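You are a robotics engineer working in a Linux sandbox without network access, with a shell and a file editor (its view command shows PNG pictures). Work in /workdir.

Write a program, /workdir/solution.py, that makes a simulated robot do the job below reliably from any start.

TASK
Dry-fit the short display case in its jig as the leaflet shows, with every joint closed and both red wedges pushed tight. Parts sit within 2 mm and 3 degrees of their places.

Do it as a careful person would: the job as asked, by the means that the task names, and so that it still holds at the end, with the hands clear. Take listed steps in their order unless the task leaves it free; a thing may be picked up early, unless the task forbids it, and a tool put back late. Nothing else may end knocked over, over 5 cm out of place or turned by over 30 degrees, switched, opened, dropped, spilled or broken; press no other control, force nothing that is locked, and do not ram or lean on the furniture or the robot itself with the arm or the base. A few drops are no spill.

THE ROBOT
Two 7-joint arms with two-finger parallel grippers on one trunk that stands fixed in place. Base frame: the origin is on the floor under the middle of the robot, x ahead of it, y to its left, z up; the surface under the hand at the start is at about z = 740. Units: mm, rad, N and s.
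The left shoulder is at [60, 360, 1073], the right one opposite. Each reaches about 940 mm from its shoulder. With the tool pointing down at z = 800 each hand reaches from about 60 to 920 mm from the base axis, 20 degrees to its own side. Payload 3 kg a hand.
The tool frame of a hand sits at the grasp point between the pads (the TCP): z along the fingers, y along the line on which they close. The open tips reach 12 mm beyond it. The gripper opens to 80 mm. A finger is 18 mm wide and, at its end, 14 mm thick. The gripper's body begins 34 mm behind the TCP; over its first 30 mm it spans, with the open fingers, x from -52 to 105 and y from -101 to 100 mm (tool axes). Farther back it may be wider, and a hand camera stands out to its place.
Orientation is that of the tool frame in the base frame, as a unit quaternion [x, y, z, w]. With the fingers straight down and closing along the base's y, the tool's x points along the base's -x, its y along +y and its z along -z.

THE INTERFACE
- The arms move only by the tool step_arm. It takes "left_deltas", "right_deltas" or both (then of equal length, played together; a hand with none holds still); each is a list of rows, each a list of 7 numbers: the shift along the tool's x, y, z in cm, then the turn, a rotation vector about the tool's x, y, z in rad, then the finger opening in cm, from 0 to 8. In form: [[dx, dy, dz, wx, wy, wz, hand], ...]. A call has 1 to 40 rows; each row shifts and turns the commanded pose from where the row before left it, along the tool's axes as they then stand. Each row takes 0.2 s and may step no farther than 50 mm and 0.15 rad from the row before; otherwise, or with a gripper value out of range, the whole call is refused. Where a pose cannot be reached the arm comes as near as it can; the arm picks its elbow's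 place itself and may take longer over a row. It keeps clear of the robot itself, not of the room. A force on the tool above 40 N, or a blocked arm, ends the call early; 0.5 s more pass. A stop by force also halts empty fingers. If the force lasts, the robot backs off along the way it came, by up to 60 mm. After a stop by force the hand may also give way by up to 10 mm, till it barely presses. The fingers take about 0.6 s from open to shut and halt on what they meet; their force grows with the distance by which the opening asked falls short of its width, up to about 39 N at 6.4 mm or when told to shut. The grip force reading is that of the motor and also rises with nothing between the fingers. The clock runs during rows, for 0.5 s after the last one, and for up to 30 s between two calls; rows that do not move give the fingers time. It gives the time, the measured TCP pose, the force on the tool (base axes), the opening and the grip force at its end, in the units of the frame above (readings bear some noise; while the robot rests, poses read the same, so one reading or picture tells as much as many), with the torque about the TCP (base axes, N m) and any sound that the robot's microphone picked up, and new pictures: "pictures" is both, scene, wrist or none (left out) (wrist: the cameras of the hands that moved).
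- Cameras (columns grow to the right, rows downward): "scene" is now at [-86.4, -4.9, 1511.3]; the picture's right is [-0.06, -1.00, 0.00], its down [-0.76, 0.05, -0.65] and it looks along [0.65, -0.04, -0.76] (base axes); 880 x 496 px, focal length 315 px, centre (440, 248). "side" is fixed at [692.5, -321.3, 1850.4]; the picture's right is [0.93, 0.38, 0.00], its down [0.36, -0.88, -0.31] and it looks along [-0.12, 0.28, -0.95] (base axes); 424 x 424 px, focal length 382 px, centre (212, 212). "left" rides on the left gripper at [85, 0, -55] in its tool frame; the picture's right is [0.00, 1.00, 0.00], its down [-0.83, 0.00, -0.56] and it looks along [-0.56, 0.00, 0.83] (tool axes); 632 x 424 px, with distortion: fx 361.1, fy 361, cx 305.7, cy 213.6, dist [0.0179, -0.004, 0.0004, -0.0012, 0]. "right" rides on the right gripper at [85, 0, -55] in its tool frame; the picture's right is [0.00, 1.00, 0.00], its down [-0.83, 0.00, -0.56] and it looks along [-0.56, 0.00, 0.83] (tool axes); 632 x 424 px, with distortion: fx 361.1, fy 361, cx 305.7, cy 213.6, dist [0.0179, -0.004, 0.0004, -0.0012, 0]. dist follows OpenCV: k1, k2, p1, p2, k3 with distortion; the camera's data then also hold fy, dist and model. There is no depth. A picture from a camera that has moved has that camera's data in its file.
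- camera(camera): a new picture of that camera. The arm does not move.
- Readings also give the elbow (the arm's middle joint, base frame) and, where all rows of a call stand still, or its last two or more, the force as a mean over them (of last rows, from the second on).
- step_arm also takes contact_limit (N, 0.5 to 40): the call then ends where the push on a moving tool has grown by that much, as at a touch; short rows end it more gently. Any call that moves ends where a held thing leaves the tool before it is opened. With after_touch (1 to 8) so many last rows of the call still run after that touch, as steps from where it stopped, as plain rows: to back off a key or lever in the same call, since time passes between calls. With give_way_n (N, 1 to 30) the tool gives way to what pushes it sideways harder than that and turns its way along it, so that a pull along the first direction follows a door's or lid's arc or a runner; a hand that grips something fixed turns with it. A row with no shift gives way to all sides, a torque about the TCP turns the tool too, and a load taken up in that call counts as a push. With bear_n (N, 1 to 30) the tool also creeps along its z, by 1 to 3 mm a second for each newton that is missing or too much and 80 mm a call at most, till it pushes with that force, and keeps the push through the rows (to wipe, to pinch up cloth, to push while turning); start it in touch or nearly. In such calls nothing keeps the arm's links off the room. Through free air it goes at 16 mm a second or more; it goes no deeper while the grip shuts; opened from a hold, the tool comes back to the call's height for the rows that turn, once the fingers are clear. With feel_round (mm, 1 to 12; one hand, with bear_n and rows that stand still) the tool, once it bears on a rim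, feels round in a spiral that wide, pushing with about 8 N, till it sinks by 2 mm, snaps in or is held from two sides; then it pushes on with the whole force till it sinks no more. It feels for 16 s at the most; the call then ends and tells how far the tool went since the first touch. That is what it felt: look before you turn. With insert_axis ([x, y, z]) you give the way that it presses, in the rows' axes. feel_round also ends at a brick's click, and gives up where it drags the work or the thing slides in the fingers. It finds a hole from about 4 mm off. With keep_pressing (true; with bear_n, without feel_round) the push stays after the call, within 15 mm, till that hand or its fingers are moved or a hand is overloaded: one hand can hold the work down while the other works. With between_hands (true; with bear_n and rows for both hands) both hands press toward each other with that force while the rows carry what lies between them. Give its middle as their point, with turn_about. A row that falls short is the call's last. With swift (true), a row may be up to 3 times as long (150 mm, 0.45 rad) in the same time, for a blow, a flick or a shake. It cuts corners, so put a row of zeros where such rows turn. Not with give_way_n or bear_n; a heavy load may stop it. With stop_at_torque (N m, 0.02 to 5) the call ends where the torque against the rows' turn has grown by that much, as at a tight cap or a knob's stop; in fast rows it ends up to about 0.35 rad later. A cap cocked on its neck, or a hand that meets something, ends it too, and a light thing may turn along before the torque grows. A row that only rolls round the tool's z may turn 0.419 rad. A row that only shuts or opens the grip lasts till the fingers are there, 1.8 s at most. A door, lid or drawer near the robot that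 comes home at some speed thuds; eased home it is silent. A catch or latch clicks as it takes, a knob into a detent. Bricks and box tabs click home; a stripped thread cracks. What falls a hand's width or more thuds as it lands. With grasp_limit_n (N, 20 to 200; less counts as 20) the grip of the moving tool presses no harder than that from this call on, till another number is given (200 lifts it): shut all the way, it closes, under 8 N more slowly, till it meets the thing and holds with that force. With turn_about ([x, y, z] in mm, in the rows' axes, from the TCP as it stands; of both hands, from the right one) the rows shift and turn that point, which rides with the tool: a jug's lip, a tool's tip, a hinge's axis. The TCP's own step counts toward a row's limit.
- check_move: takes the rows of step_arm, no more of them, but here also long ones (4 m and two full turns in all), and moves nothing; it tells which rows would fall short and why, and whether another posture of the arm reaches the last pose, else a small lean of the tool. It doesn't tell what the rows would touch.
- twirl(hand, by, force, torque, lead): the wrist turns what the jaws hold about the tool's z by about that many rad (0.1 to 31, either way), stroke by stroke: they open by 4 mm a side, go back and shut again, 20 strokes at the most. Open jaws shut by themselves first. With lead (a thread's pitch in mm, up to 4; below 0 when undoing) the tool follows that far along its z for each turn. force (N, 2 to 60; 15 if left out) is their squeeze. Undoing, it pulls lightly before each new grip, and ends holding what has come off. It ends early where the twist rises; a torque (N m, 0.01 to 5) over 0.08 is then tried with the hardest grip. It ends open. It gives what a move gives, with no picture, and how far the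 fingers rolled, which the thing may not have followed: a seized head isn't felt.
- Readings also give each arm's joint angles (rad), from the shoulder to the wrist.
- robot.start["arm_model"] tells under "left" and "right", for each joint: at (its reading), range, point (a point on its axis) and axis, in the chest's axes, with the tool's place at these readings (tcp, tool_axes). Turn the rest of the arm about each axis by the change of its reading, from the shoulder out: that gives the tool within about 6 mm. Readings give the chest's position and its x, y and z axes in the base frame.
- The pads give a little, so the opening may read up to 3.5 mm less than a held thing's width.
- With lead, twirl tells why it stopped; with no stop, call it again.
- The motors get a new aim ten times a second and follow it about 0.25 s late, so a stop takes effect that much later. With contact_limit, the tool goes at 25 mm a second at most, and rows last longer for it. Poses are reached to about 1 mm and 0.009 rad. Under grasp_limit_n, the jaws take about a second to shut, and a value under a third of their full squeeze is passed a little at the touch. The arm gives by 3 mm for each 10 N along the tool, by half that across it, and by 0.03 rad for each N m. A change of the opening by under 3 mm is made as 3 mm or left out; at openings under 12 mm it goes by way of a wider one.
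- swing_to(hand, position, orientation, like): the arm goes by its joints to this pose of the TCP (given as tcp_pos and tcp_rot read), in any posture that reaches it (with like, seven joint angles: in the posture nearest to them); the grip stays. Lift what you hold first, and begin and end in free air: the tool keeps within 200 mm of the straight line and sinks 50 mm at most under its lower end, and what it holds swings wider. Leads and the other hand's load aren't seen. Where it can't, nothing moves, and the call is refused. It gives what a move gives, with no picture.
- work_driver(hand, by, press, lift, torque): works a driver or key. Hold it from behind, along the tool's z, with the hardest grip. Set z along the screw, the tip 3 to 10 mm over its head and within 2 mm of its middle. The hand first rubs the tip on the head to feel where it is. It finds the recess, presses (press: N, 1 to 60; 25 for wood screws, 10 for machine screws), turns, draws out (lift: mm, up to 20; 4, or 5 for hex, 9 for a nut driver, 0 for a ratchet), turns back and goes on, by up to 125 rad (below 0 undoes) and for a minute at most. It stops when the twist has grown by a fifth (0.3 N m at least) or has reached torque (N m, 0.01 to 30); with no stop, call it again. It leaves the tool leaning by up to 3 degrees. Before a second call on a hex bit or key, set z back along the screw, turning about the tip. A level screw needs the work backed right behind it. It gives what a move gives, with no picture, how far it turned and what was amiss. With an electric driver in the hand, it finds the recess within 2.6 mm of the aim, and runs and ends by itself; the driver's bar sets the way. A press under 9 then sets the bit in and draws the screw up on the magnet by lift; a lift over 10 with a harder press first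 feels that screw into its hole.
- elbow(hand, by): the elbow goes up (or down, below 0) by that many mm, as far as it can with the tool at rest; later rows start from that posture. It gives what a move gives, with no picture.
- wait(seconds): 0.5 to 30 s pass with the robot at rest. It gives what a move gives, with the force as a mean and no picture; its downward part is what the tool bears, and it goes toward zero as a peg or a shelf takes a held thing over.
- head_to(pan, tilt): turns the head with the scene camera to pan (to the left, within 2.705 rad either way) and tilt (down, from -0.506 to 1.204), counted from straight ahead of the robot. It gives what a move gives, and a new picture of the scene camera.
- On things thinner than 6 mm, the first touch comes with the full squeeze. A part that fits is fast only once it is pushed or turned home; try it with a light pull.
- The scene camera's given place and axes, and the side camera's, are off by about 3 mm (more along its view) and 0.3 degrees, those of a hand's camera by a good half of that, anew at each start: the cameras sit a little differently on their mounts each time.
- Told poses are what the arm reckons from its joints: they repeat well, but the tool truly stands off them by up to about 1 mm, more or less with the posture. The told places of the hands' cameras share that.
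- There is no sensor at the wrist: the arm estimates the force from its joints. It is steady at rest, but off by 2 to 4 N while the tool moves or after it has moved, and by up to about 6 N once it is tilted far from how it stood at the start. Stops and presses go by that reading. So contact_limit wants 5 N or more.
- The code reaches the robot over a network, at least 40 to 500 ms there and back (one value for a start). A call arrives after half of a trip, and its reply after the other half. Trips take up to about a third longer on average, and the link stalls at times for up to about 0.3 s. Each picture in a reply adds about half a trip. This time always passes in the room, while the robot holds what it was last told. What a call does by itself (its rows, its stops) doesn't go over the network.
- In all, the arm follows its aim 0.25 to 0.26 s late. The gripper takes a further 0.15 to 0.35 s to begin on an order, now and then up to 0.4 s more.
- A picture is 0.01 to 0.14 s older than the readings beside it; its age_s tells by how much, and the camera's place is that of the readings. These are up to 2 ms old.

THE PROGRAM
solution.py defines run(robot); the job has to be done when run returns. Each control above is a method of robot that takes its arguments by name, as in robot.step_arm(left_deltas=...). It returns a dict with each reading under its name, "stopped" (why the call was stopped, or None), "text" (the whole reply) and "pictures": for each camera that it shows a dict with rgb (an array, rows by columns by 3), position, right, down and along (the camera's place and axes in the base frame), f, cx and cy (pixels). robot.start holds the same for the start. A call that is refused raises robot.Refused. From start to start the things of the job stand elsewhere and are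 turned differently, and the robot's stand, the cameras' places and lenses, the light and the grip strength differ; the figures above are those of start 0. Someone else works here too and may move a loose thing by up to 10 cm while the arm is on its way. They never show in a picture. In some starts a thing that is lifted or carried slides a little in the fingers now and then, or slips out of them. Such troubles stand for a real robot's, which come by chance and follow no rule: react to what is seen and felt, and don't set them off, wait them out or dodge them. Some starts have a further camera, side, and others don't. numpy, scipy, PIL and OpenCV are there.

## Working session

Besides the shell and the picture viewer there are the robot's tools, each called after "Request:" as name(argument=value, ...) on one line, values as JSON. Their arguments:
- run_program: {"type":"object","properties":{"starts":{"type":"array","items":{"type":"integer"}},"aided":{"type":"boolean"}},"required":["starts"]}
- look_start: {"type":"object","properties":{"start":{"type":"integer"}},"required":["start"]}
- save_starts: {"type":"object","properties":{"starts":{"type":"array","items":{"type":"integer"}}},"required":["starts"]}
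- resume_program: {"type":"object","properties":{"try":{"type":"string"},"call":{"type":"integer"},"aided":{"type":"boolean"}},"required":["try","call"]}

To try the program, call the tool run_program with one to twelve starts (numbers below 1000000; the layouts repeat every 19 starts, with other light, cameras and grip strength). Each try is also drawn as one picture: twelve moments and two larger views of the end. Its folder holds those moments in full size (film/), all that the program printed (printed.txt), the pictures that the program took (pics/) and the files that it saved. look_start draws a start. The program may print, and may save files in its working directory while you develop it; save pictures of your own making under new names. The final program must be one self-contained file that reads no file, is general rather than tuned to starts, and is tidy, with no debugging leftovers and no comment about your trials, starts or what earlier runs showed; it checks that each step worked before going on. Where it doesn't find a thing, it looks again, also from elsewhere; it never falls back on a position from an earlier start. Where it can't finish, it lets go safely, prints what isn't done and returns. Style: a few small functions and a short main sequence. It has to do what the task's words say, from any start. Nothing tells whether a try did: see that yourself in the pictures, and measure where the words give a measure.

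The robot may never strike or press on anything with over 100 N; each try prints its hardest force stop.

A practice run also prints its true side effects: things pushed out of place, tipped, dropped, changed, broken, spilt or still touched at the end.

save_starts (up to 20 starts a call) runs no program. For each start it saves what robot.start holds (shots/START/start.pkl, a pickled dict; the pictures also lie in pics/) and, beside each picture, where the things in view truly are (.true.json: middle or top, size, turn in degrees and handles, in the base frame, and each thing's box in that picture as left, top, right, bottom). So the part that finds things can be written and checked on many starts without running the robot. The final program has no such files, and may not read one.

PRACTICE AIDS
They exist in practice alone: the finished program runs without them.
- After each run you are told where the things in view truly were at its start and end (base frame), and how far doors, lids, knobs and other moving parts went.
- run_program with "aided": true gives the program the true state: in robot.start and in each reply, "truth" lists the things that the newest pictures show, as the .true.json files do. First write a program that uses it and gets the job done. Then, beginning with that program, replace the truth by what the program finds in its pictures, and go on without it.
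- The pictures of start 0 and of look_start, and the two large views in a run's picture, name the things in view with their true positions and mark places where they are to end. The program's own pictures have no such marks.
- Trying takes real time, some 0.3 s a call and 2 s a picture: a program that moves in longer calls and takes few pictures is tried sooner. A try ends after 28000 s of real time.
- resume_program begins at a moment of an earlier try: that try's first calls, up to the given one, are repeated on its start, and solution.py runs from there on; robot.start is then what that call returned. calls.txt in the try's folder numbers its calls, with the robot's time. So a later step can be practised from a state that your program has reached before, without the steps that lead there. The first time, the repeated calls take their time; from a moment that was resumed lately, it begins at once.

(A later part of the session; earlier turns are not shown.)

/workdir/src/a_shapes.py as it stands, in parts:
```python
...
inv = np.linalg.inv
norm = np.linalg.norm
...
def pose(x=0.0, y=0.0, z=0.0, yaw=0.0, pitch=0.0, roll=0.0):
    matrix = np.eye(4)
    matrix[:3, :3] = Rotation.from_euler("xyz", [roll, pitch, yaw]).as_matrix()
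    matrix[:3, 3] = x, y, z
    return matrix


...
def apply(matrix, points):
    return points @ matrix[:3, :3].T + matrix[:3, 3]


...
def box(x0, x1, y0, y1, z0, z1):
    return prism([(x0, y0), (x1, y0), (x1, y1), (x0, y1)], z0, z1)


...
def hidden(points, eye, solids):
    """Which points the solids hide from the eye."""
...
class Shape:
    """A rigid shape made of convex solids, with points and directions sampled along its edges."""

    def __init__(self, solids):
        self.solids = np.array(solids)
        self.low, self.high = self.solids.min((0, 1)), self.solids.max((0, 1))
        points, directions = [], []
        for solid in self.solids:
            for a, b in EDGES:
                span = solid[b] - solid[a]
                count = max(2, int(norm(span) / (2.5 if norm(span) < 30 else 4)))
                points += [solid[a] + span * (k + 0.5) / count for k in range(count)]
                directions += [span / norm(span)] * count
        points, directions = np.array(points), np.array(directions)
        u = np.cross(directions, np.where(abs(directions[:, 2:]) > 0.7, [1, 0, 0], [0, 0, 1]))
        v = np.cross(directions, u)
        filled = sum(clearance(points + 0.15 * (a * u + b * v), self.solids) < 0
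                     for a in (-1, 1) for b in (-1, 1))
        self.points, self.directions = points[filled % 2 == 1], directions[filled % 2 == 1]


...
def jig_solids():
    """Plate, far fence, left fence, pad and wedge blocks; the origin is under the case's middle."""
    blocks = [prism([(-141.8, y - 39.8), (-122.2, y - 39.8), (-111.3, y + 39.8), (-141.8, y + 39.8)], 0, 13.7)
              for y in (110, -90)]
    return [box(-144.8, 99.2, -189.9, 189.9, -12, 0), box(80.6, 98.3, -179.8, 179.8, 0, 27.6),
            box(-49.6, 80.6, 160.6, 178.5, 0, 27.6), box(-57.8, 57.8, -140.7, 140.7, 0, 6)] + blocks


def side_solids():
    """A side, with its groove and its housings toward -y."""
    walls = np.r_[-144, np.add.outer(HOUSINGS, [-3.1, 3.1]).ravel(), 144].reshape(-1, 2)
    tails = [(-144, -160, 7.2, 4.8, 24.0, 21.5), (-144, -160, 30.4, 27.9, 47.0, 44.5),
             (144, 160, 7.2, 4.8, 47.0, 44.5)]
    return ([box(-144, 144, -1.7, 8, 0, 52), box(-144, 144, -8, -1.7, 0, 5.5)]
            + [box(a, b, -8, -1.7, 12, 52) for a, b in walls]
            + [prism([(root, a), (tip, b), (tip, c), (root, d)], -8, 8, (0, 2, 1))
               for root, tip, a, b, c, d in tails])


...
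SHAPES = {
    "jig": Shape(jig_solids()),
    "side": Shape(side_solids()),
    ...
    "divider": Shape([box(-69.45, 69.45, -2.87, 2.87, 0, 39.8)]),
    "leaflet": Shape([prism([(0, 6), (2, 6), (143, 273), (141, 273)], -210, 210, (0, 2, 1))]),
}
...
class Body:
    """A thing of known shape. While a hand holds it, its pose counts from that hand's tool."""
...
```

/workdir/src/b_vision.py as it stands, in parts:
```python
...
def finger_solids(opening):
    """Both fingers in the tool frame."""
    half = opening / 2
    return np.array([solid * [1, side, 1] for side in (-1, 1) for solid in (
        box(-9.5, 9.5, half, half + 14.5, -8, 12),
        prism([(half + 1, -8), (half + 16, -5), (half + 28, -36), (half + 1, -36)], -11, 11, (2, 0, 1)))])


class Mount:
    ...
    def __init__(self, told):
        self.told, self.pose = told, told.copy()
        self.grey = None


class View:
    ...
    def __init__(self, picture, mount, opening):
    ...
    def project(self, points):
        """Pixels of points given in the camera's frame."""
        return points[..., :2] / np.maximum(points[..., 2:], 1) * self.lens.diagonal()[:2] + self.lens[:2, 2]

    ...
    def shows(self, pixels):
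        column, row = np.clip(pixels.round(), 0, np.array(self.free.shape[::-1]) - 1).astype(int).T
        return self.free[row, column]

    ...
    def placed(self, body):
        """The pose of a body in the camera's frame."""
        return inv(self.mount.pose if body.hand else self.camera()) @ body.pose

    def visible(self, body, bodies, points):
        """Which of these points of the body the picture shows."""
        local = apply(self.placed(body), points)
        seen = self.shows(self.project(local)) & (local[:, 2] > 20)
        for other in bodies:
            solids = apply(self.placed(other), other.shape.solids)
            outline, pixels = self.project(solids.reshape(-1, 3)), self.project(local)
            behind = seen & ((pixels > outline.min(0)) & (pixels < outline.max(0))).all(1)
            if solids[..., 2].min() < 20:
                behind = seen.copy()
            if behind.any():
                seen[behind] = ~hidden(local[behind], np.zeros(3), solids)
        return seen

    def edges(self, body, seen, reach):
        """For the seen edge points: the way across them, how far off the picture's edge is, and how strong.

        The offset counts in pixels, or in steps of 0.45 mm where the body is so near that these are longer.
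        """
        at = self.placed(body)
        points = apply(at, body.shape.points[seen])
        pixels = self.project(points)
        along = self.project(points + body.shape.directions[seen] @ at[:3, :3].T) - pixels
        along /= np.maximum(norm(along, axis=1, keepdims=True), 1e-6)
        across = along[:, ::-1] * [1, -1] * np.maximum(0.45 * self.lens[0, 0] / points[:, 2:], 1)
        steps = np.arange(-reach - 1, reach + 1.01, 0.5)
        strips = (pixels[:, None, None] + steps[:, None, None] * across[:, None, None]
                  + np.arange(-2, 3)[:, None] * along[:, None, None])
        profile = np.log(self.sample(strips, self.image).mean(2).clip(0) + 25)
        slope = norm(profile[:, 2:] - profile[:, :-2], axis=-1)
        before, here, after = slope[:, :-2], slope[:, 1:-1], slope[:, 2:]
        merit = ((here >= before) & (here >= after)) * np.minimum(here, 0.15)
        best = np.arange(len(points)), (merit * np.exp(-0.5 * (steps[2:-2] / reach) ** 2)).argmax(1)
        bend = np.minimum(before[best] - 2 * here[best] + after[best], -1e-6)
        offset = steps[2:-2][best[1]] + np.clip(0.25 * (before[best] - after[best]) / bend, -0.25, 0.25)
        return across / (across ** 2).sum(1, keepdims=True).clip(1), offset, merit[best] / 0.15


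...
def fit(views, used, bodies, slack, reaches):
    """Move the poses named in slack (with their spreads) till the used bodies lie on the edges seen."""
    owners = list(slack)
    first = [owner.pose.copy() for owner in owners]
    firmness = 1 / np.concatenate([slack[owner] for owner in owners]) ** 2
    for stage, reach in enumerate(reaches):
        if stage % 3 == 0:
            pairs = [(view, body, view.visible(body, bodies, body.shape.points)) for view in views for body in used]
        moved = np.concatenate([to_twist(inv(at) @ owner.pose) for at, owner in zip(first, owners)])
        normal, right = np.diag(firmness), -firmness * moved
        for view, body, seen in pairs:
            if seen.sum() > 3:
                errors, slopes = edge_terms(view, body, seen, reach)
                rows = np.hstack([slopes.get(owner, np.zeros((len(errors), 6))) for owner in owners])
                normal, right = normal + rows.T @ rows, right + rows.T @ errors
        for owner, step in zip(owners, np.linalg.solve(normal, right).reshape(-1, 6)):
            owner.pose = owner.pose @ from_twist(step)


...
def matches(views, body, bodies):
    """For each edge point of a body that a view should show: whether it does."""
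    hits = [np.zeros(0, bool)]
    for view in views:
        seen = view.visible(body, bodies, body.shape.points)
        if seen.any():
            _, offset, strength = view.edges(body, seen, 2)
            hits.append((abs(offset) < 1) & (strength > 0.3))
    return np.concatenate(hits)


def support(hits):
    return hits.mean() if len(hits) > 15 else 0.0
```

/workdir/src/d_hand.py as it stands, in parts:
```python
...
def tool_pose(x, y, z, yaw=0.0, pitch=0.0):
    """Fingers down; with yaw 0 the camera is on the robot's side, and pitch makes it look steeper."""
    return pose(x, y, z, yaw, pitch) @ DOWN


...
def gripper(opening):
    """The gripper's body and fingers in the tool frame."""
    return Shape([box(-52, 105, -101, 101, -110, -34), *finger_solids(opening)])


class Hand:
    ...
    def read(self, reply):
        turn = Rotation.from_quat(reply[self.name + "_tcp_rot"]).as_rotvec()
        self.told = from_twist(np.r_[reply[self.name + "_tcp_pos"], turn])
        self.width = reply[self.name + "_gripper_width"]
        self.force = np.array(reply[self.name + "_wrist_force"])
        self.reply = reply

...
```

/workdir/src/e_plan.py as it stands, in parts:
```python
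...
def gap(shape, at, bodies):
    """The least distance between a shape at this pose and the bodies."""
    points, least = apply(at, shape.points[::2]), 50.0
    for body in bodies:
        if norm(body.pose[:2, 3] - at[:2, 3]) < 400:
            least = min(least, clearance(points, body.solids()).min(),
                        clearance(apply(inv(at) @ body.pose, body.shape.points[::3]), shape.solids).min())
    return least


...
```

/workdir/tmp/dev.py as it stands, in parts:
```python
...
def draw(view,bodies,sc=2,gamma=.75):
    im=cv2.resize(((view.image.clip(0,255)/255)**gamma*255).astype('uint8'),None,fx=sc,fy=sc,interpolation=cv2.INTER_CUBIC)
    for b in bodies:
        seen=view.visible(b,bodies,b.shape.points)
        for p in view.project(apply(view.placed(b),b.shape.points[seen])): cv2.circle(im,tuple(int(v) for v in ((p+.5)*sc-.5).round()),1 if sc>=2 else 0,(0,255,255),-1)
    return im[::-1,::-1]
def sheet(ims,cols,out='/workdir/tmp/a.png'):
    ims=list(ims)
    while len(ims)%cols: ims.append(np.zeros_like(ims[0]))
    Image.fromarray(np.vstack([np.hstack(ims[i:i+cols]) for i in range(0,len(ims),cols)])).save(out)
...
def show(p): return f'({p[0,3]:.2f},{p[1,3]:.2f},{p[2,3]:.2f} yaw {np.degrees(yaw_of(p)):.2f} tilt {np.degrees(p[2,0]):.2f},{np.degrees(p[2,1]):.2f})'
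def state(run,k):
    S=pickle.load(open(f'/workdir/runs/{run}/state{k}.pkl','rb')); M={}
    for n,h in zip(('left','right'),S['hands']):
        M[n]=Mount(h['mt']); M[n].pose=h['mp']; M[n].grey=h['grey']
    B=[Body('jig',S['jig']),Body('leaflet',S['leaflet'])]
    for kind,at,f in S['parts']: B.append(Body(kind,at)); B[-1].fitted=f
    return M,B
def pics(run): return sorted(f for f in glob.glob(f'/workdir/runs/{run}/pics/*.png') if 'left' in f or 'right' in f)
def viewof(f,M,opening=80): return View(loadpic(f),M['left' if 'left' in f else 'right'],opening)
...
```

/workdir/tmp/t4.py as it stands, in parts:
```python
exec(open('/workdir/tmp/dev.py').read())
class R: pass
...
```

View /workdir/tmp/a.png

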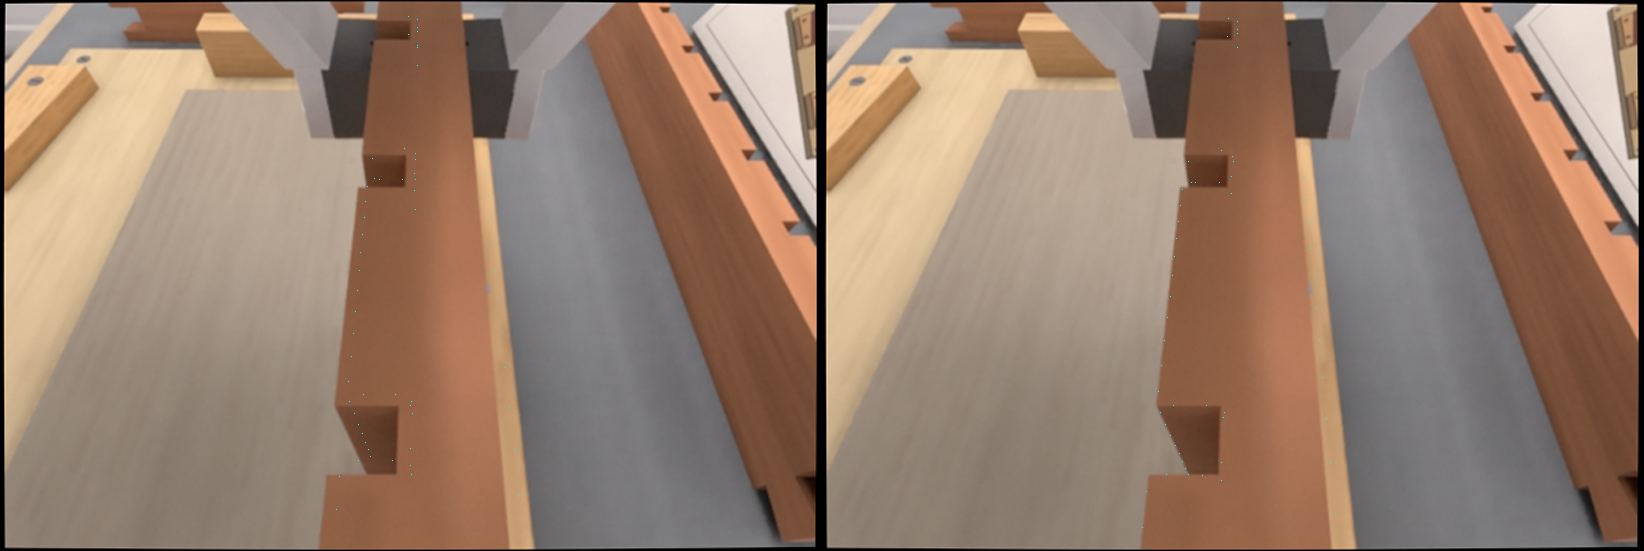

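```bash
cd /workdir; python - <<'E'
s=open('src/a_shapes.py').read()
s=s.replace("count = max(2, int(norm(span) / (2.5 if norm(span) < 30 else 4)))","count = max(2, int(norm(span) / spacing))")
s=s.replace("def __init__(self, solids):","def __init__(self, solids, spacing=1.2):")
s=s.replace('"jig": Shape(jig_solids())','"jig": Shape(jig_solids(), 1.6)').replace("-210, 210, (0, 2, 1))])","-210, 210, (0, 2, 1))], 2)")
s=s.replace("box(-144, 144, -1.7, 8, 0, 52), box(-144, 144, -8, -1.7, 0, 5.5)","box(-144, 144, -1.6, 8, 0, 52), box(-144, 144, -8, -1.6, 0, 5.5)").replace("box(a, b, -8, -1.7, 12, 52)","box(a, b, -8, -1.6, 12, 52)")
open('src/a_shapes.py','w').write(s)
s=open('src/d_hand.py').read()
s=s.replace("*finger_solids(opening)])","*finger_solids(opening)], 5)")
open('src/d_hand.py','w').write(s)
s=open('src/e_plan.py').read()
s=s.replace("shape.points[::2]), 50.0","shape.points), 50.0").replace("body.shape.points[::3]","body.shape.points[::5]")
open('src/e_plan.py','w').write(s)
s=open('src/b_vision.py').read()
a=s.index('    def visible'); b=s.index('    def edges')
s=s[:a]+'''    def visible(self, body, bodies):
        """The numbers of a body's edge points that the picture shows; fewer of them where it is far."""
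        local = apply(self.placed(body), body.shape.points)
        stride = (local[:, 2] / 60).round().clip(1, 4)
        seen = np.flatnonzero((np.arange(len(local)) % stride == 0) & (local[:, 2] > 20)
                              & self.shows(self.project(local)))
        for other in bodies:
            solids = apply(self.placed(other), other.shape.solids)
            outline, pixels = self.project(solids.reshape(-1, 3)), self.project(local[seen])
            behind = ((pixels > outline.min(0)) & (pixels < outline.max(0))).all(1) | (solids[..., 2].min() < 20)
            if behind.any():
                behind[behind] = hidden(local[seen[behind]], np.zeros(3), solids)
                seen = seen[~behind]
        return seen

'''+s[b:]
s=s.replace("view.visible(body, bodies, body.shape.points)","view.visible(body, bodies)").replace("if seen.sum() > 3:","if len(seen) > 3:").replace("        if seen.any():","        if len(seen):")
open('src/b_vision.py','w').write(s)
s=open('tmp/dev.py').read()
s=s.replace("view.visible(b,bodies,b.shape.points)","view.visible(b,bodies)")
open('tmp/dev.py','w').write(s)
E
cat > tmp/t5.py <<'E'
exec(open('/workdir/tmp/dev.py').read())
run='011_start0'; M,B=state(run,1); v=viewof(pics(run)[-1],M,15.7)
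ims=[]
b=Body('side',inv(tool_pose(0,0,43,np.pi))); b.hand=True
for sp in (np.array([4, 1, 2, 0.008, 0.03, 0.01]),np.array([.6, 1, .5, 0.005, 0.003, 0.006])):
  for x,y in product((-3,0,3),(-1.2,0,1.2)):
    t=time.time(); b.pose=inv(tool_pose(0,0,43,np.pi))@pose(x,y)
    fit([v],[b],[b],{b:sp},(8,6,5,4,3,2,2)); m=matches([v],b,[b]); print(x,y,show(b.pose),round(support(m),2),len(m),round(time.time()-t,2))
    if x==0 and y==-1.2: ims.append(draw(v,[b],1.3))
sheet(ims,2)
E
python tmp/t5.py
```

```text
-3 -1.2 (-3.78,1.30,42.45 yaw 179.93 tilt 0.66,-0.02) 0.63 146 0.06
-3 0 (1.74,0.09,40.57 yaw -179.90 tilt -2.12,-0.03) 0.54 145 0.06
-3 1.2 (-3.45,-0.80,42.76 yaw -179.88 tilt -0.61,-0.08) 0.28 201 0.07
0 -1.2 (1.02,1.26,43.31 yaw 179.90 tilt 0.03,-0.08) 0.95 162 0.05
0 0 (4.81,0.85,42.27 yaw 179.26 tilt -2.82,-0.30) 0.63 158 0.05
0 1.2 (4.82,-0.62,42.38 yaw -179.59 tilt -2.53,-0.13) 0.45 168 0.07
3 -1.2 (1.05,1.26,43.32 yaw 179.89 tilt 0.01,-0.09) 0.95 160 0.05
3 0 (4.97,0.86,42.26 yaw 179.23 tilt -2.85,-0.31) 0.62 159 0.06
3 1.2 (4.69,-0.62,42.11 yaw -179.75 tilt -1.69,-0.15) 0.43 178 0.08
-3 -1.2 (-3.16,1.29,43.04 yaw 179.94 tilt 0.00,-0.00) 0.6 151 0.05
-3 0 (-3.23,-0.61,42.69 yaw 179.95 tilt -0.02,0.05) 0.14 448 0.06
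-3 1.2 (-3.30,-0.78,42.70 yaw -179.97 tilt -0.02,-0.03) 0.18 301 0.08
0 -1.2 (0.90,1.31,43.30 yaw 179.92 tilt 0.07,-0.02) 0.97 161 0.06
0 0 (0.92,1.21,43.29 yaw 179.95 tilt 0.07,-0.09) 0.96 162 0.06
0 1.2 (0.80,-0.94,43.39 yaw -180.00 tilt 0.09,-0.04) 0.17 470 0.09
3 -1.2 (1.34,1.20,43.18 yaw 179.89 tilt -0.09,-0.12) 0.94 160 0.06
3 0 (1.58,1.07,43.04 yaw 179.87 tilt -0.08,-0.20) 0.93 161 0.06
3 1.2 (3.02,-0.71,42.48 yaw -179.94 tilt -0.01,-0.00) 0.19 287 0.08
```

```bash
cd /workdir; ls; ls src tmp runs; wc -l src/*; cat mk.sh; cat src/a_shapes.py
```

```text
lib0.py
mk.sh
pics
runs
shots
solution.py
src
start0
tmp
runs:
002_start0
003_start0
004_start0
005_start0
006_start1
006_start12
006_start14
006_start15
006_start16
006_start17
006_start2
006_start3
006_start5
006_start6
006_start7
006_start9
007_start0
008_start0
009_start0
010_start0
011_start0

src:
a_shapes.py
b_vision.py
c_find.py
d_hand.py
e_plan.py
f_bench.py
g_steps.py
x_dev.py
x_survey.py
x_test.py

tmp:
a.png
b.png
bundle.py
c.png
col.py
d.png
dev.py
e.png
fit.pkl
geo.py
meas.py
mont.py
o1.txt
o2.txt
ov0.png
ov1.png
pl.py
t1.py
t2.py
t3.py
t4.py
t5.py
w1.png
w12.png
w14.png
w15.png
w16.png
w17.png
w2.png
w3.png
w5.png
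w6.png
w7.png
w9.png
world1.pkl
world12.pkl
world14.pkl
world15.pkl
world16.pkl
world17.pkl
world2.pkl
world3.pkl
world5.pkl
world6.pkl
world7.pkl
world9.pkl
  170 src/a_shapes.py
  159 src/b_vision.py
  145 src/c_find.py
  106 src/d_hand.py
   72 src/e_plan.py
  186 src/f_bench.py
   91 src/g_steps.py
   50 src/x_dev.py
   13 src/x_survey.py
   34 src/x_test.py
 1026 total
#!/bin/bash
# dev build: mk.sh [state file] [last step]
cd /workdir
cat src/[a-g]_*.py src/x_dev.py > solution.py
if [ -n "$1" ] && [ "$1" != - ]; then echo "RESUME = '/workdir/$1'" >> solution.py; python -c "import pickle;print('call',pickle.load(open('$1','rb'))['calls'])"; else echo "RESUME = None" >> solution.py; fi
echo "LAST = ${2:-None}" >> solution.py
python -m pyflakes solution.py 2>/dev/null; python -c "import solution"
"""Dry-fit the short display case in its jig, in the order of the leaflet.

Lengths are in mm, angles in rad, and poses are 4 x 4 matrices in the base frame. Every part has
its length along its own x, is gripped across its y, and has its origin in the middle of its foot.
"""
from collections import namedtuple
from copy import copy
from functools import lru_cache
from itertools import product

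import cv2
import numpy as np
from scipy.spatial.transform import Rotation

inv = np.linalg.inv
norm = np.linalg.norm
QUARTER = np.pi / 2


class Trouble(Exception):
    """A step did not work out."""


# ---------------------------------------------------------------- poses and solids

def pose(x=0.0, y=0.0, z=0.0, yaw=0.0, pitch=0.0, roll=0.0):
    matrix = np.eye(4)
    matrix[:3, :3] = Rotation.from_euler("xyz", [roll, pitch, yaw]).as_matrix()
    matrix[:3, 3] = x, y, z
    return matrix


def from_twist(twist):
    matrix = pose(*twist[:3])
    matrix[:3, :3] = Rotation.from_rotvec(twist[3:]).as_matrix()
    return matrix


def to_twist(matrix):
    return np.r_[matrix[:3, 3], Rotation.from_matrix(matrix[:3, :3]).as_rotvec()]


def apply(matrix, points):
    return points @ matrix[:3, :3].T + matrix[:3, 3]


def yaw_of(matrix):
    return np.arctan2(-matrix[0, 1], matrix[1, 1])


def wrap(angle):
    return (angle + np.pi) % (2 * np.pi) - np.pi


FACES = np.array([(0, 3, 2, 1), (4, 5, 6, 7), (0, 1, 5, 4), (1, 2, 6, 5), (2, 3, 7, 6), (3, 0, 4, 7)])
EDGES = [(0, 1), (1, 2), (2, 3), (3, 0), (4, 5), (5, 6), (6, 7), (7, 4), (0, 4), (1, 5), (2, 6), (3, 7)]


def prism(outline, low, high, order=(0, 1, 2)):
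    """The eight corners of a four-sided prism; order deals its coordinates out to x, y and z."""
    return np.array([[*corner, level] for level in (low, high) for corner in outline], float)[:, order]


def box(x0, x1, y0, y1, z0, z1):
    return prism([(x0, y0), (x1, y0), (x1, y1), (x0, y1)], z0, z1)


def planes(solids):
    """Outward normals and offsets of the faces of convex solids."""
    corners = solids[:, FACES]
    normals = np.cross(corners[:, :, 2] - corners[:, :, 0], corners[:, :, 3] - corners[:, :, 1])
    normals /= norm(normals, axis=-1, keepdims=True)
    middles = corners.mean(2)
    normals *= np.sign(((middles - solids.mean(1)[:, None]) * normals).sum(-1))[..., None]
    return normals, (normals * middles).sum(-1)


def clearance(points, solids):
    """For each point, about how far it lies outside the nearest solid."""
    normals, offsets = planes(solids)
    return (np.tensordot(points, normals, (1, 2)) - offsets).max(-1).min(-1)


def hidden(points, eye, solids):
    """Which points the solids hide from the eye."""
    normals, offsets = planes(solids)
    start = (np.tensordot(points, normals, (1, 2)) - offsets + 0.15).astype(np.float32)
    end = (normals @ eye - offsets + 0.15).astype(np.float32)
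    crossing = start / np.where(start == end, 1e-6, start - end)
    enters = np.where(start > 0, np.where(end > 0, 2, crossing), 0).max(-1)
    leaves = np.where((start <= 0) & (end > 0), crossing, 1).min(-1)
    return (enters < leaves).any(-1)


class Shape:
    """A rigid shape made of convex solids, with points and directions sampled along its edges."""

    def __init__(self, solids, spacing=1.2):
        self.solids = np.array(solids)
        self.low, self.high = self.solids.min((0, 1)), self.solids.max((0, 1))
        points, directions = [], []
        for solid in self.solids:
            for a, b in EDGES:
                span = solid[b] - solid[a]
                count = max(2, int(norm(span) / spacing))
                points += [solid[a] + span * (k + 0.5) / count for k in range(count)]
                directions += [span / norm(span)] * count
        points, directions = np.array(points), np.array(directions)
        u = np.cross(directions, np.where(abs(directions[:, 2:]) > 0.7, [1, 0, 0], [0, 0, 1]))
        v = np.cross(directions, u)
        filled = sum(clearance(points + 0.15 * (a * u + b * v), self.solids) < 0
                     for a in (-1, 1) for b in (-1, 1))
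        self.points, self.directions = points[filled % 2 == 1], directions[filled % 2 == 1]


# ---------------------------------------------------------------- the kit

HOUSINGS = 36.0 * np.arange(-3, 4)


def jig_solids():
    """Plate, far fence, left fence, pad and wedge blocks; the origin is under the case's middle."""
    blocks = [prism([(-141.8, y - 39.8), (-122.2, y - 39.8), (-111.3, y + 39.8), (-141.8, y + 39.8)], 0, 13.7)
              for y in (110, -90)]
    return [box(-144.8, 99.2, -189.9, 189.9, -12, 0), box(80.6, 98.3, -179.8, 179.8, 0, 27.6),
            box(-49.6, 80.6, 160.6, 178.5, 0, 27.6), box(-57.8, 57.8, -140.7, 140.7, 0, 6)] + blocks


def side_solids():
    """A side, with its groove and its housings toward -y."""
    walls = np.r_[-144, np.add.outer(HOUSINGS, [-3.1, 3.1]).ravel(), 144].reshape(-1, 2)
    tails = [(-144, -160, 7.2, 4.8, 24.0, 21.5), (-144, -160, 30.4, 27.9, 47.0, 44.5),
             (144, 160, 7.2, 4.8, 47.0, 44.5)]
    return ([box(-144, 144, -1.6, 8, 0, 52), box(-144, 144, -8, -1.6, 0, 5.5)]
            + [box(a, b, -8, -1.6, 12, 52) for a, b in walls]
            + [prism([(root, a), (tip, b), (tip, c), (root, d)], -8, 8, (0, 2, 1))
               for root, tip, a, b, c, d in tails])


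def end_solids():
    """An end piece, with its inner face, where the pins are widest, toward -y."""
    pins = [(0, 0, 4.5, 6.9), (22, 24.5, 27.5, 30), (45.1, 47.5, 52, 52)]
    return [box(-64, 64, -8, 8, 0, 52)] + [
        prism([(-8, a), (8, b), (8, c), (-8, d)], x0, x1, (2, 0, 1))
        for x0, x1 in ((-80, -64), (64, 80)) for a, b, c, d in pins]


SHAPES = {
    "jig": Shape(jig_solids(), 1.6),
    "side": Shape(side_solids()),
    "end": Shape(end_solids()),
    "board": Shape([box(-69.5, 69.5, -23.7, 23.7, 0.3, 5.2)]),
    "wedge": Shape([prism([(-39.9, -9.7), (39.9, -20.7), (39.9, 20.9), (-39.9, 20.9)], 0, 23.9)]),
    "divider": Shape([box(-69.45, 69.45, -2.87, 2.87, 0, 39.8)]),
    "leaflet": Shape([prism([(0, 6), (2, 6), (143, 273), (141, 273)], -210, 210, (0, 2, 1))], 2),
}
REVERSIBLE = ("board", "divider")


class Body:
    """A thing of known shape. While a hand holds it, its pose counts from that hand's tool."""

    def __init__(self, kind, at):
        self.kind, self.shape, self.pose = kind, SHAPES[kind], at
        self.hand = None
        self.fitted = False

    def solids(self):
        return apply(self.pose, self.shape.solids)
```

```bash
cd /workdir; cat src/b_vision.py src/c_find.py
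```

```text
# ---------------------------------------------------------------- pictures

def camera_pose(picture):
    axes = np.column_stack([picture["right"], picture["down"], picture["along"]])
    return from_twist(np.r_[picture["position"], Rotation.from_matrix(axes).as_rotvec()])


def finger_solids(opening):
    """Both fingers in the tool frame."""
    half = opening / 2
    return np.array([solid * [1, side, 1] for side in (-1, 1) for solid in (
        box(-9.5, 9.5, half, half + 14.5, -8, 12),
        prism([(half + 1, -8), (half + 16, -5), (half + 28, -36), (half + 1, -36)], -11, 11, (2, 0, 1)))])


class Mount:
    """The pose of a hand's camera in the tool frame, as told and as found, and how it renders grey."""

    def __init__(self, told):
        self.told, self.pose = told, told.copy()
        self.grey = None


class View:
    """One picture of a hand's camera, with the pose that the tool had."""

    def __init__(self, picture, mount, opening):
        self.told = camera_pose(picture) @ inv(mount.told)
        self.pose = self.told.copy()
        self.mount = mount
        self.lens = np.array([[picture["f"], 0, picture["cx"]], [0, picture.get("fy", picture["f"]), picture["cy"]],
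                              [0, 0, 1]])
        rgb = np.asarray(picture["rgb"], np.float32)
        source = cv2.initUndistortRectifyMap(self.lens, np.array(picture.get("dist", [0.0] * 5)), None, self.lens,
                                             rgb.shape[1::-1], cv2.CV_32FC1)
        self.image = cv2.remap(cv2.GaussianBlur(rgb, (0, 0), 0.6), *source, cv2.INTER_CUBIC)
        self.free = self.clear_of_fingers(opening)

    def camera(self):
        return self.pose @ self.mount.pose

    def project(self, points):
        """Pixels of points given in the camera's frame."""
        return points[..., :2] / np.maximum(points[..., 2:], 1) * self.lens.diagonal()[:2] + self.lens[:2, 2]

    def clear_of_fingers(self, opening):
        covered = (self.image.max(-1) <= 0).astype(np.uint8)
        for solid in apply(inv(self.mount.pose), finger_solids(opening)):
            cv2.fillConvexPoly(covered, cv2.convexHull(self.project(solid).round().astype(np.int32)), 1)
        covered[[0, -1]] = covered[:, [0, -1]] = 1
        return cv2.dilate(covered, np.ones((9, 9), np.uint8)) == 0

    def shows(self, pixels):
        column, row = np.clip(pixels.round(), 0, np.array(self.free.shape[::-1]) - 1).astype(int).T
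        return self.free[row, column]

    @staticmethod
    def sample(pixels, image):
        flat = pixels.reshape(len(pixels), -1, 2).astype(np.float32)
        values = cv2.remap(image, flat, None, cv2.INTER_CUBIC, borderMode=cv2.BORDER_REPLICATE)
        return values.reshape(*pixels.shape[:-1], -1)

    def placed(self, body):
        """The pose of a body in the camera's frame."""
        return inv(self.mount.pose if body.hand else self.camera()) @ body.pose

    def visible(self, body, bodies):
        """The numbers of a body's edge points that the picture shows; fewer of them where it is far."""
        local = apply(self.placed(body), body.shape.points)
        stride = (local[:, 2] / 60).round().clip(1, 4)
        seen = np.flatnonzero((np.arange(len(local)) % stride == 0) & (local[:, 2] > 20)
                              & self.shows(self.project(local)))
        for other in bodies:
            solids = apply(self.placed(other), other.shape.solids)
            outline, pixels = self.project(solids.reshape(-1, 3)), self.project(local[seen])
            behind = ((pixels > outline.min(0)) & (pixels < outline.max(0))).all(1) | (solids[..., 2].min() < 20)
            if behind.any():
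                behind[behind] = hidden(local[seen[behind]], np.zeros(3), solids)
                seen = seen[~behind]
        return seen

    def edges(self, body, seen, reach):
        """For the seen edge points: the way across them, how far off the picture's edge is, and how strong.

        The offset counts in pixels, or in steps of 0.45 mm where the body is so near that these are longer.
        """
        at = self.placed(body)
        points = apply(at, body.shape.points[seen])
        pixels = self.project(points)
        along = self.project(points + body.shape.directions[seen] @ at[:3, :3].T) - pixels
        along /= np.maximum(norm(along, axis=1, keepdims=True), 1e-6)
        across = along[:, ::-1] * [1, -1] * np.maximum(0.45 * self.lens[0, 0] / points[:, 2:], 1)
        steps = np.arange(-reach - 1, reach + 1.01, 0.5)
        strips = (pixels[:, None, None] + steps[:, None, None] * across[:, None, None]
                  + np.arange(-2, 3)[:, None] * along[:, None, None])
        profile = np.log(self.sample(strips, self.image).mean(2).clip(0) + 25)
        slope = norm(profile[:, 2:] - profile[:, :-2], axis=-1)
        before, here, after = slope[:, :-2], slope[:, 1:-1], slope[:, 2:]
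        merit = ((here >= before) & (here >= after)) * np.minimum(here, 0.15)
        best = np.arange(len(points)), (merit * np.exp(-0.5 * (steps[2:-2] / reach) ** 2)).argmax(1)
        bend = np.minimum(before[best] - 2 * here[best] + after[best], -1e-6)
        offset = steps[2:-2][best[1]] + np.clip(0.25 * (before[best] - after[best]) / bend, -0.25, 0.25)
        return across / (across ** 2).sum(1, keepdims=True).clip(1), offset, merit[best] / 0.15


def edge_terms(view, body, seen, reach):
    """Weighted pixel errors of a body's edges, and how they change with each pose they rest on."""
    across, offset, strength = view.edges(body, seen, reach)
    weight = np.sqrt(0.5 * strength * (strength > 0.3) / (1 + (3 * offset / reach) ** 2) ** 2)
    local = apply(view.placed(body), body.shape.points[seen])
    depth = local[:, 2:]
    pull = np.c_[across, -(across * local[:, :2]).sum(1, keepdims=True) / depth] * view.lens[0, 0] / depth
    chain = {body: (inv(view.placed(body)), 1), view.mount: (np.eye(4), -1)}
    if not body.hand:
        chain[view] = (view.mount.pose, -1)
    slopes = {}
    for owner, (frame, sign) in chain.items():
        force = pull @ frame[:3, :3].T
        slopes[owner] = sign * weight[:, None] * np.c_[force, np.cross(apply(frame, local), force)]
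    return weight * offset, slopes


def fit(views, used, bodies, slack, reaches):
    """Move the poses named in slack (with their spreads) till the used bodies lie on the edges seen."""
    owners = list(slack)
    first = [owner.pose.copy() for owner in owners]
    firmness = 1 / np.concatenate([slack[owner] for owner in owners]) ** 2
    for stage, reach in enumerate(reaches):
        if stage % 3 == 0:
            pairs = [(view, body, view.visible(body, bodies)) for view in views for body in used]
        moved = np.concatenate([to_twist(inv(at) @ owner.pose) for at, owner in zip(first, owners)])
        normal, right = np.diag(firmness), -firmness * moved
        for view, body, seen in pairs:
            if len(seen) > 3:
                errors, slopes = edge_terms(view, body, seen, reach)
                rows = np.hstack([slopes.get(owner, np.zeros((len(errors), 6))) for owner in owners])
                normal, right = normal + rows.T @ rows, right + rows.T @ errors
        for owner, step in zip(owners, np.linalg.solve(normal, right).reshape(-1, 6)):
            owner.pose = owner.pose @ from_twist(step)


def spread(xy, z, tilt, yaw):
    return np.array([xy, xy, z, tilt, tilt, yaw])


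def matches(views, body, bodies):
    """For each edge point of a body that a view should show: whether it does."""
    hits = [np.zeros(0, bool)]
    for view in views:
        seen = view.visible(body, bodies)
        if len(seen):
            _, offset, strength = view.edges(body, seen, 2)
            hits.append((abs(offset) < 1) & (strength > 0.3))
    return np.concatenate(hits)


def support(hits):
    return hits.mean() if len(hits) > 15 else 0.0

# ---------------------------------------------------------------- finding things

TABLE = 740.0
NEAR_RIGHT, FAR_LEFT = (280, -650), (1080, 850)
CELL = 2.0

# A tint is red over green, green over blue and brightness, against the table's grey, with their leeways.
CHERRY = (0.47, 0.38, 0.13), (0.13, 0.15, 0.45)
WALNUT = (0.30, 0.19, -0.37), (0.13, 0.14, 0.45)
MAPLE = (0.09, 0.17, 0.65), (0.13, 0.17, 0.3)
RED = (0.96, 0.29, -0.26), (0.3, 0.25, 0.6)
GREY = (0.05, 0.10, 0.25), (0.12, 0.14, 0.6)
WHITE = (0.02, 0.03, 0.65), (0.12, 0.14, 0.42)

# The face looked for: its tint and size, and its height over the table and over the thing's origin.
Look = namedtuple("Look", "count tint size level top")
LOOKS = {
    "jig": Look(1, GREY, (116, 282), 18, 6),
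    "side": Look(2, CHERRY, (320, 16), 52, 52),
    "end": Look(2, CHERRY, (160, 16), 52, 52),
    "board": Look(6, WALNUT, (139, 47), 21.2, 5.2),
    "wedge": Look(2, RED, (80, 40), 24, 24),
    "divider": Look(7, MAPLE, (139, 6), 49, 39.8),
}


def tinted(view, tint):
    """For each pixel, from 0 to 1: how well it has this tint."""
    red, green, blue = cv2.split(np.log(view.image.clip(2) / view.mount.grey))
    wanted, leeway = np.float32(tint)
    error = ((cv2.merge([red - green, green - blue, (red + green + blue) / 3]) - wanted) / leeway) ** 2
    return 1 / (1 + error.sum(-1) ** 2)


def tint_map(views, tint, corner, shape):
    """A map of a level plane, rows along x and columns along y: how well it has the tint in the views."""
    total, count = np.zeros((2, *shape), np.float32)
    for view in views:
        warp = view.lens @ (inv(view.camera()) @ pose(*corner))[:3, [1, 0, 3]] * [CELL, CELL, 1]
        like, shown = (cv2.warpPerspective(np.float32(layer), warp, shape[::-1], flags=cv2.WARP_INVERSE_MAP | 1)
                       for layer in (tinted(view, tint), view.free))
        depth = np.add.outer(warp[2, 1] * np.arange(shape[0]), warp[2, 0] * np.arange(shape[1])) + warp[2, 2]
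        weight = shown * (depth > 50) * (100 / depth.clip(50)) ** 3
        total += weight * like
        count += weight
    return total / np.maximum(count, 1e-9)


def template(size, yaw):
    """Weights that sum to one over a turned rectangle and to minus one over a rim round it."""
    half = np.ceil((norm(size) / 2 + 14) / CELL)
    x, y = np.mgrid[-half:half + 1, -half:half + 1] * CELL
    gap = np.maximum(abs(x * np.cos(yaw) + y * np.sin(yaw)) - size[0] / 2,
                     abs(y * np.cos(yaw) - x * np.sin(yaw)) - size[1] / 2)
    top, rim = gap < 0, (gap > 2) & (gap < 12)
    return np.float32(top / top.sum() - rim / rim.sum())


def candidates(views, look):
    """Poses at which such a thing seems to stand, the likeliest first."""
    corner = np.r_[NEAR_RIGHT, TABLE + look.level]
    like = tint_map(views, look.tint, corner, tuple(int(span / CELL) for span in np.subtract(FAR_LEFT, NEAR_RIGHT)))
    yaws = np.radians(np.arange(-90, 90, 3))
    scores = np.array([cv2.filter2D(like, -1, template(look.size, yaw), borderType=cv2.BORDER_CONSTANT)
                       for yaw in yaws])
    best = scores.max(0)
    peaks = np.argwhere((best >= cv2.dilate(best, np.ones((15, 15)))) & (best > 0.2))
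    for row, column in sorted(peaks, key=lambda peak: -best[tuple(peak)])[:look.count + 12]:
        yield pose(*corner + [CELL * row, CELL * column, -look.top], yaws[scores[:, row, column].argmax()])


def clearest(views, body, count):
    """The views that show the most of a body, in the most detail."""
    def worth(view):
        local = apply(view.placed(body), body.shape.points)
        return (view.shows(view.project(local)) / local[:, 2].clip(50) ** 2).sum()

    return sorted(views, key=worth, reverse=True)[:count]


def refit(views, body, others):
    """Fit a standing body to the views, from where it is thought to be; gives its matches."""
    loose = [copy(view) for view in views]
    slack = {body: spread(6, 0.7, 0.004, 0.1), **{view: spread(0.3, 0.3, 0.0005, 0.0005) for view in loose}}
    fit(loose, [body], others + [body], slack, (7, 5, 4, 3, 2, 2))
    return matches(loose, body, others + [body])


def settle(views, kind, at, others):
    """Fit a thing near this pose, whichever way round suits the views; gives it after its support."""
    shifts = (-4, 0, 4) if kind == "side" else (0,)
    turns = {"wedge": (0, 0.1, np.pi, np.pi + 0.1)}.get(kind, (0,) if kind in REVERSIBLE else (0, np.pi))
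    options = [Body(kind, at @ pose(shift, yaw=turn)) for shift, turn in product(shifts, turns)]
    hits = [refit(views, body, others) for body in options]
    best = np.argmax([(hit - 0.5).sum() for hit in hits])
    options[best].margin = [round((hit - 0.5).sum()) for hit in hits]
    return support(hits[best]), options[best]


def overlap(body, other):
    """Whether a body's middle line runs through another body."""
    low, high = body.shape.low, body.shape.high
    core = (low + high) / 2 + np.outer([-0.3, 0, 0.3], (high - low) * [1, 0, 0])
    return clearance(apply(body.pose, core), other.solids()).min() < 1


def find(views, kind, count, known):
    """Up to so many things of a kind, the ones that the views bear out best, apart from the known bodies."""
    found = []
    for at in candidates(views, LOOKS[kind]):
        guess, others = Body(kind, at), known + [body for _, body in found]
        if sum(score > 0.75 for score, _ in found) < count and not any(overlap(guess, other) for other in others):
            score, body = settle(clearest(views, guess, 4), kind, at, others)
            body.score = score
            if score > 0.5:
                found.append((score, body))
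    return [body for _, body in sorted(found, key=lambda entry: -entry[0])[:count]]


def calibrate(views, jig):
    """Find how the cameras sit on the hands, and the jig's exact place, from many views of the jig."""
    jig.pose = pose(*jig.pose[:2, 3], TABLE + 12, yaw_of(jig.pose))
    slack = {jig: spread(5, 0.3, 0.0005, 0.03), **{view.mount: spread(2, 2, 0.004, 0.004) for view in views},
             **{view: spread(0.4, 0.4, 0.0007, 0.0007) for view in views}}
    fit(views, [jig], [jig], slack, (8, 6, 5, 4, 3, 2, 2, 2))


def find_leaflet(views, jig):
    """The leaflet's pose behind the jig: white inside its foot and flanks, and not white outside."""
    corners = SHAPES["leaflet"].solids[0]
    foot, up = (corners[0] + corners[4]) / 2, corners[3] - corners[0]
    border = ([(0, y, 0.02, 0) for y in np.linspace(-200, 200, 15)]
              + [(rise, 210 * side, 0, -6 * side) for rise in np.linspace(0.05, 0.65, 10) for side in (-1, 1)])
    pairs = np.array([[foot + (rise + sign * rise_in) * up + [0, y + sign * y_in, 0] for sign in (1, -1)]
                      for rise, y, rise_in, y_in in border])
    trials = [jig.pose @ pose(x, y, TABLE - jig.pose[2, 3], yaw) for x in range(110, 400, 6)
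              for y in range(-150, 151, 6) for yaw in np.radians(range(-12, 13, 3))]
    points = np.array([apply(trial, pairs) for trial in trials], np.float32)
    score = 0
    for view in views:
        pixels = view.project(apply(np.float32(inv(view.camera())), points))
        white = view.sample(pixels, np.where(view.free, tinted(view, WHITE), np.nan))
        score += np.nansum(white[:, :, 0, 0] - white[:, :, 1, 0], 1)
    return Body("leaflet", trials[np.argmax(score)])
```

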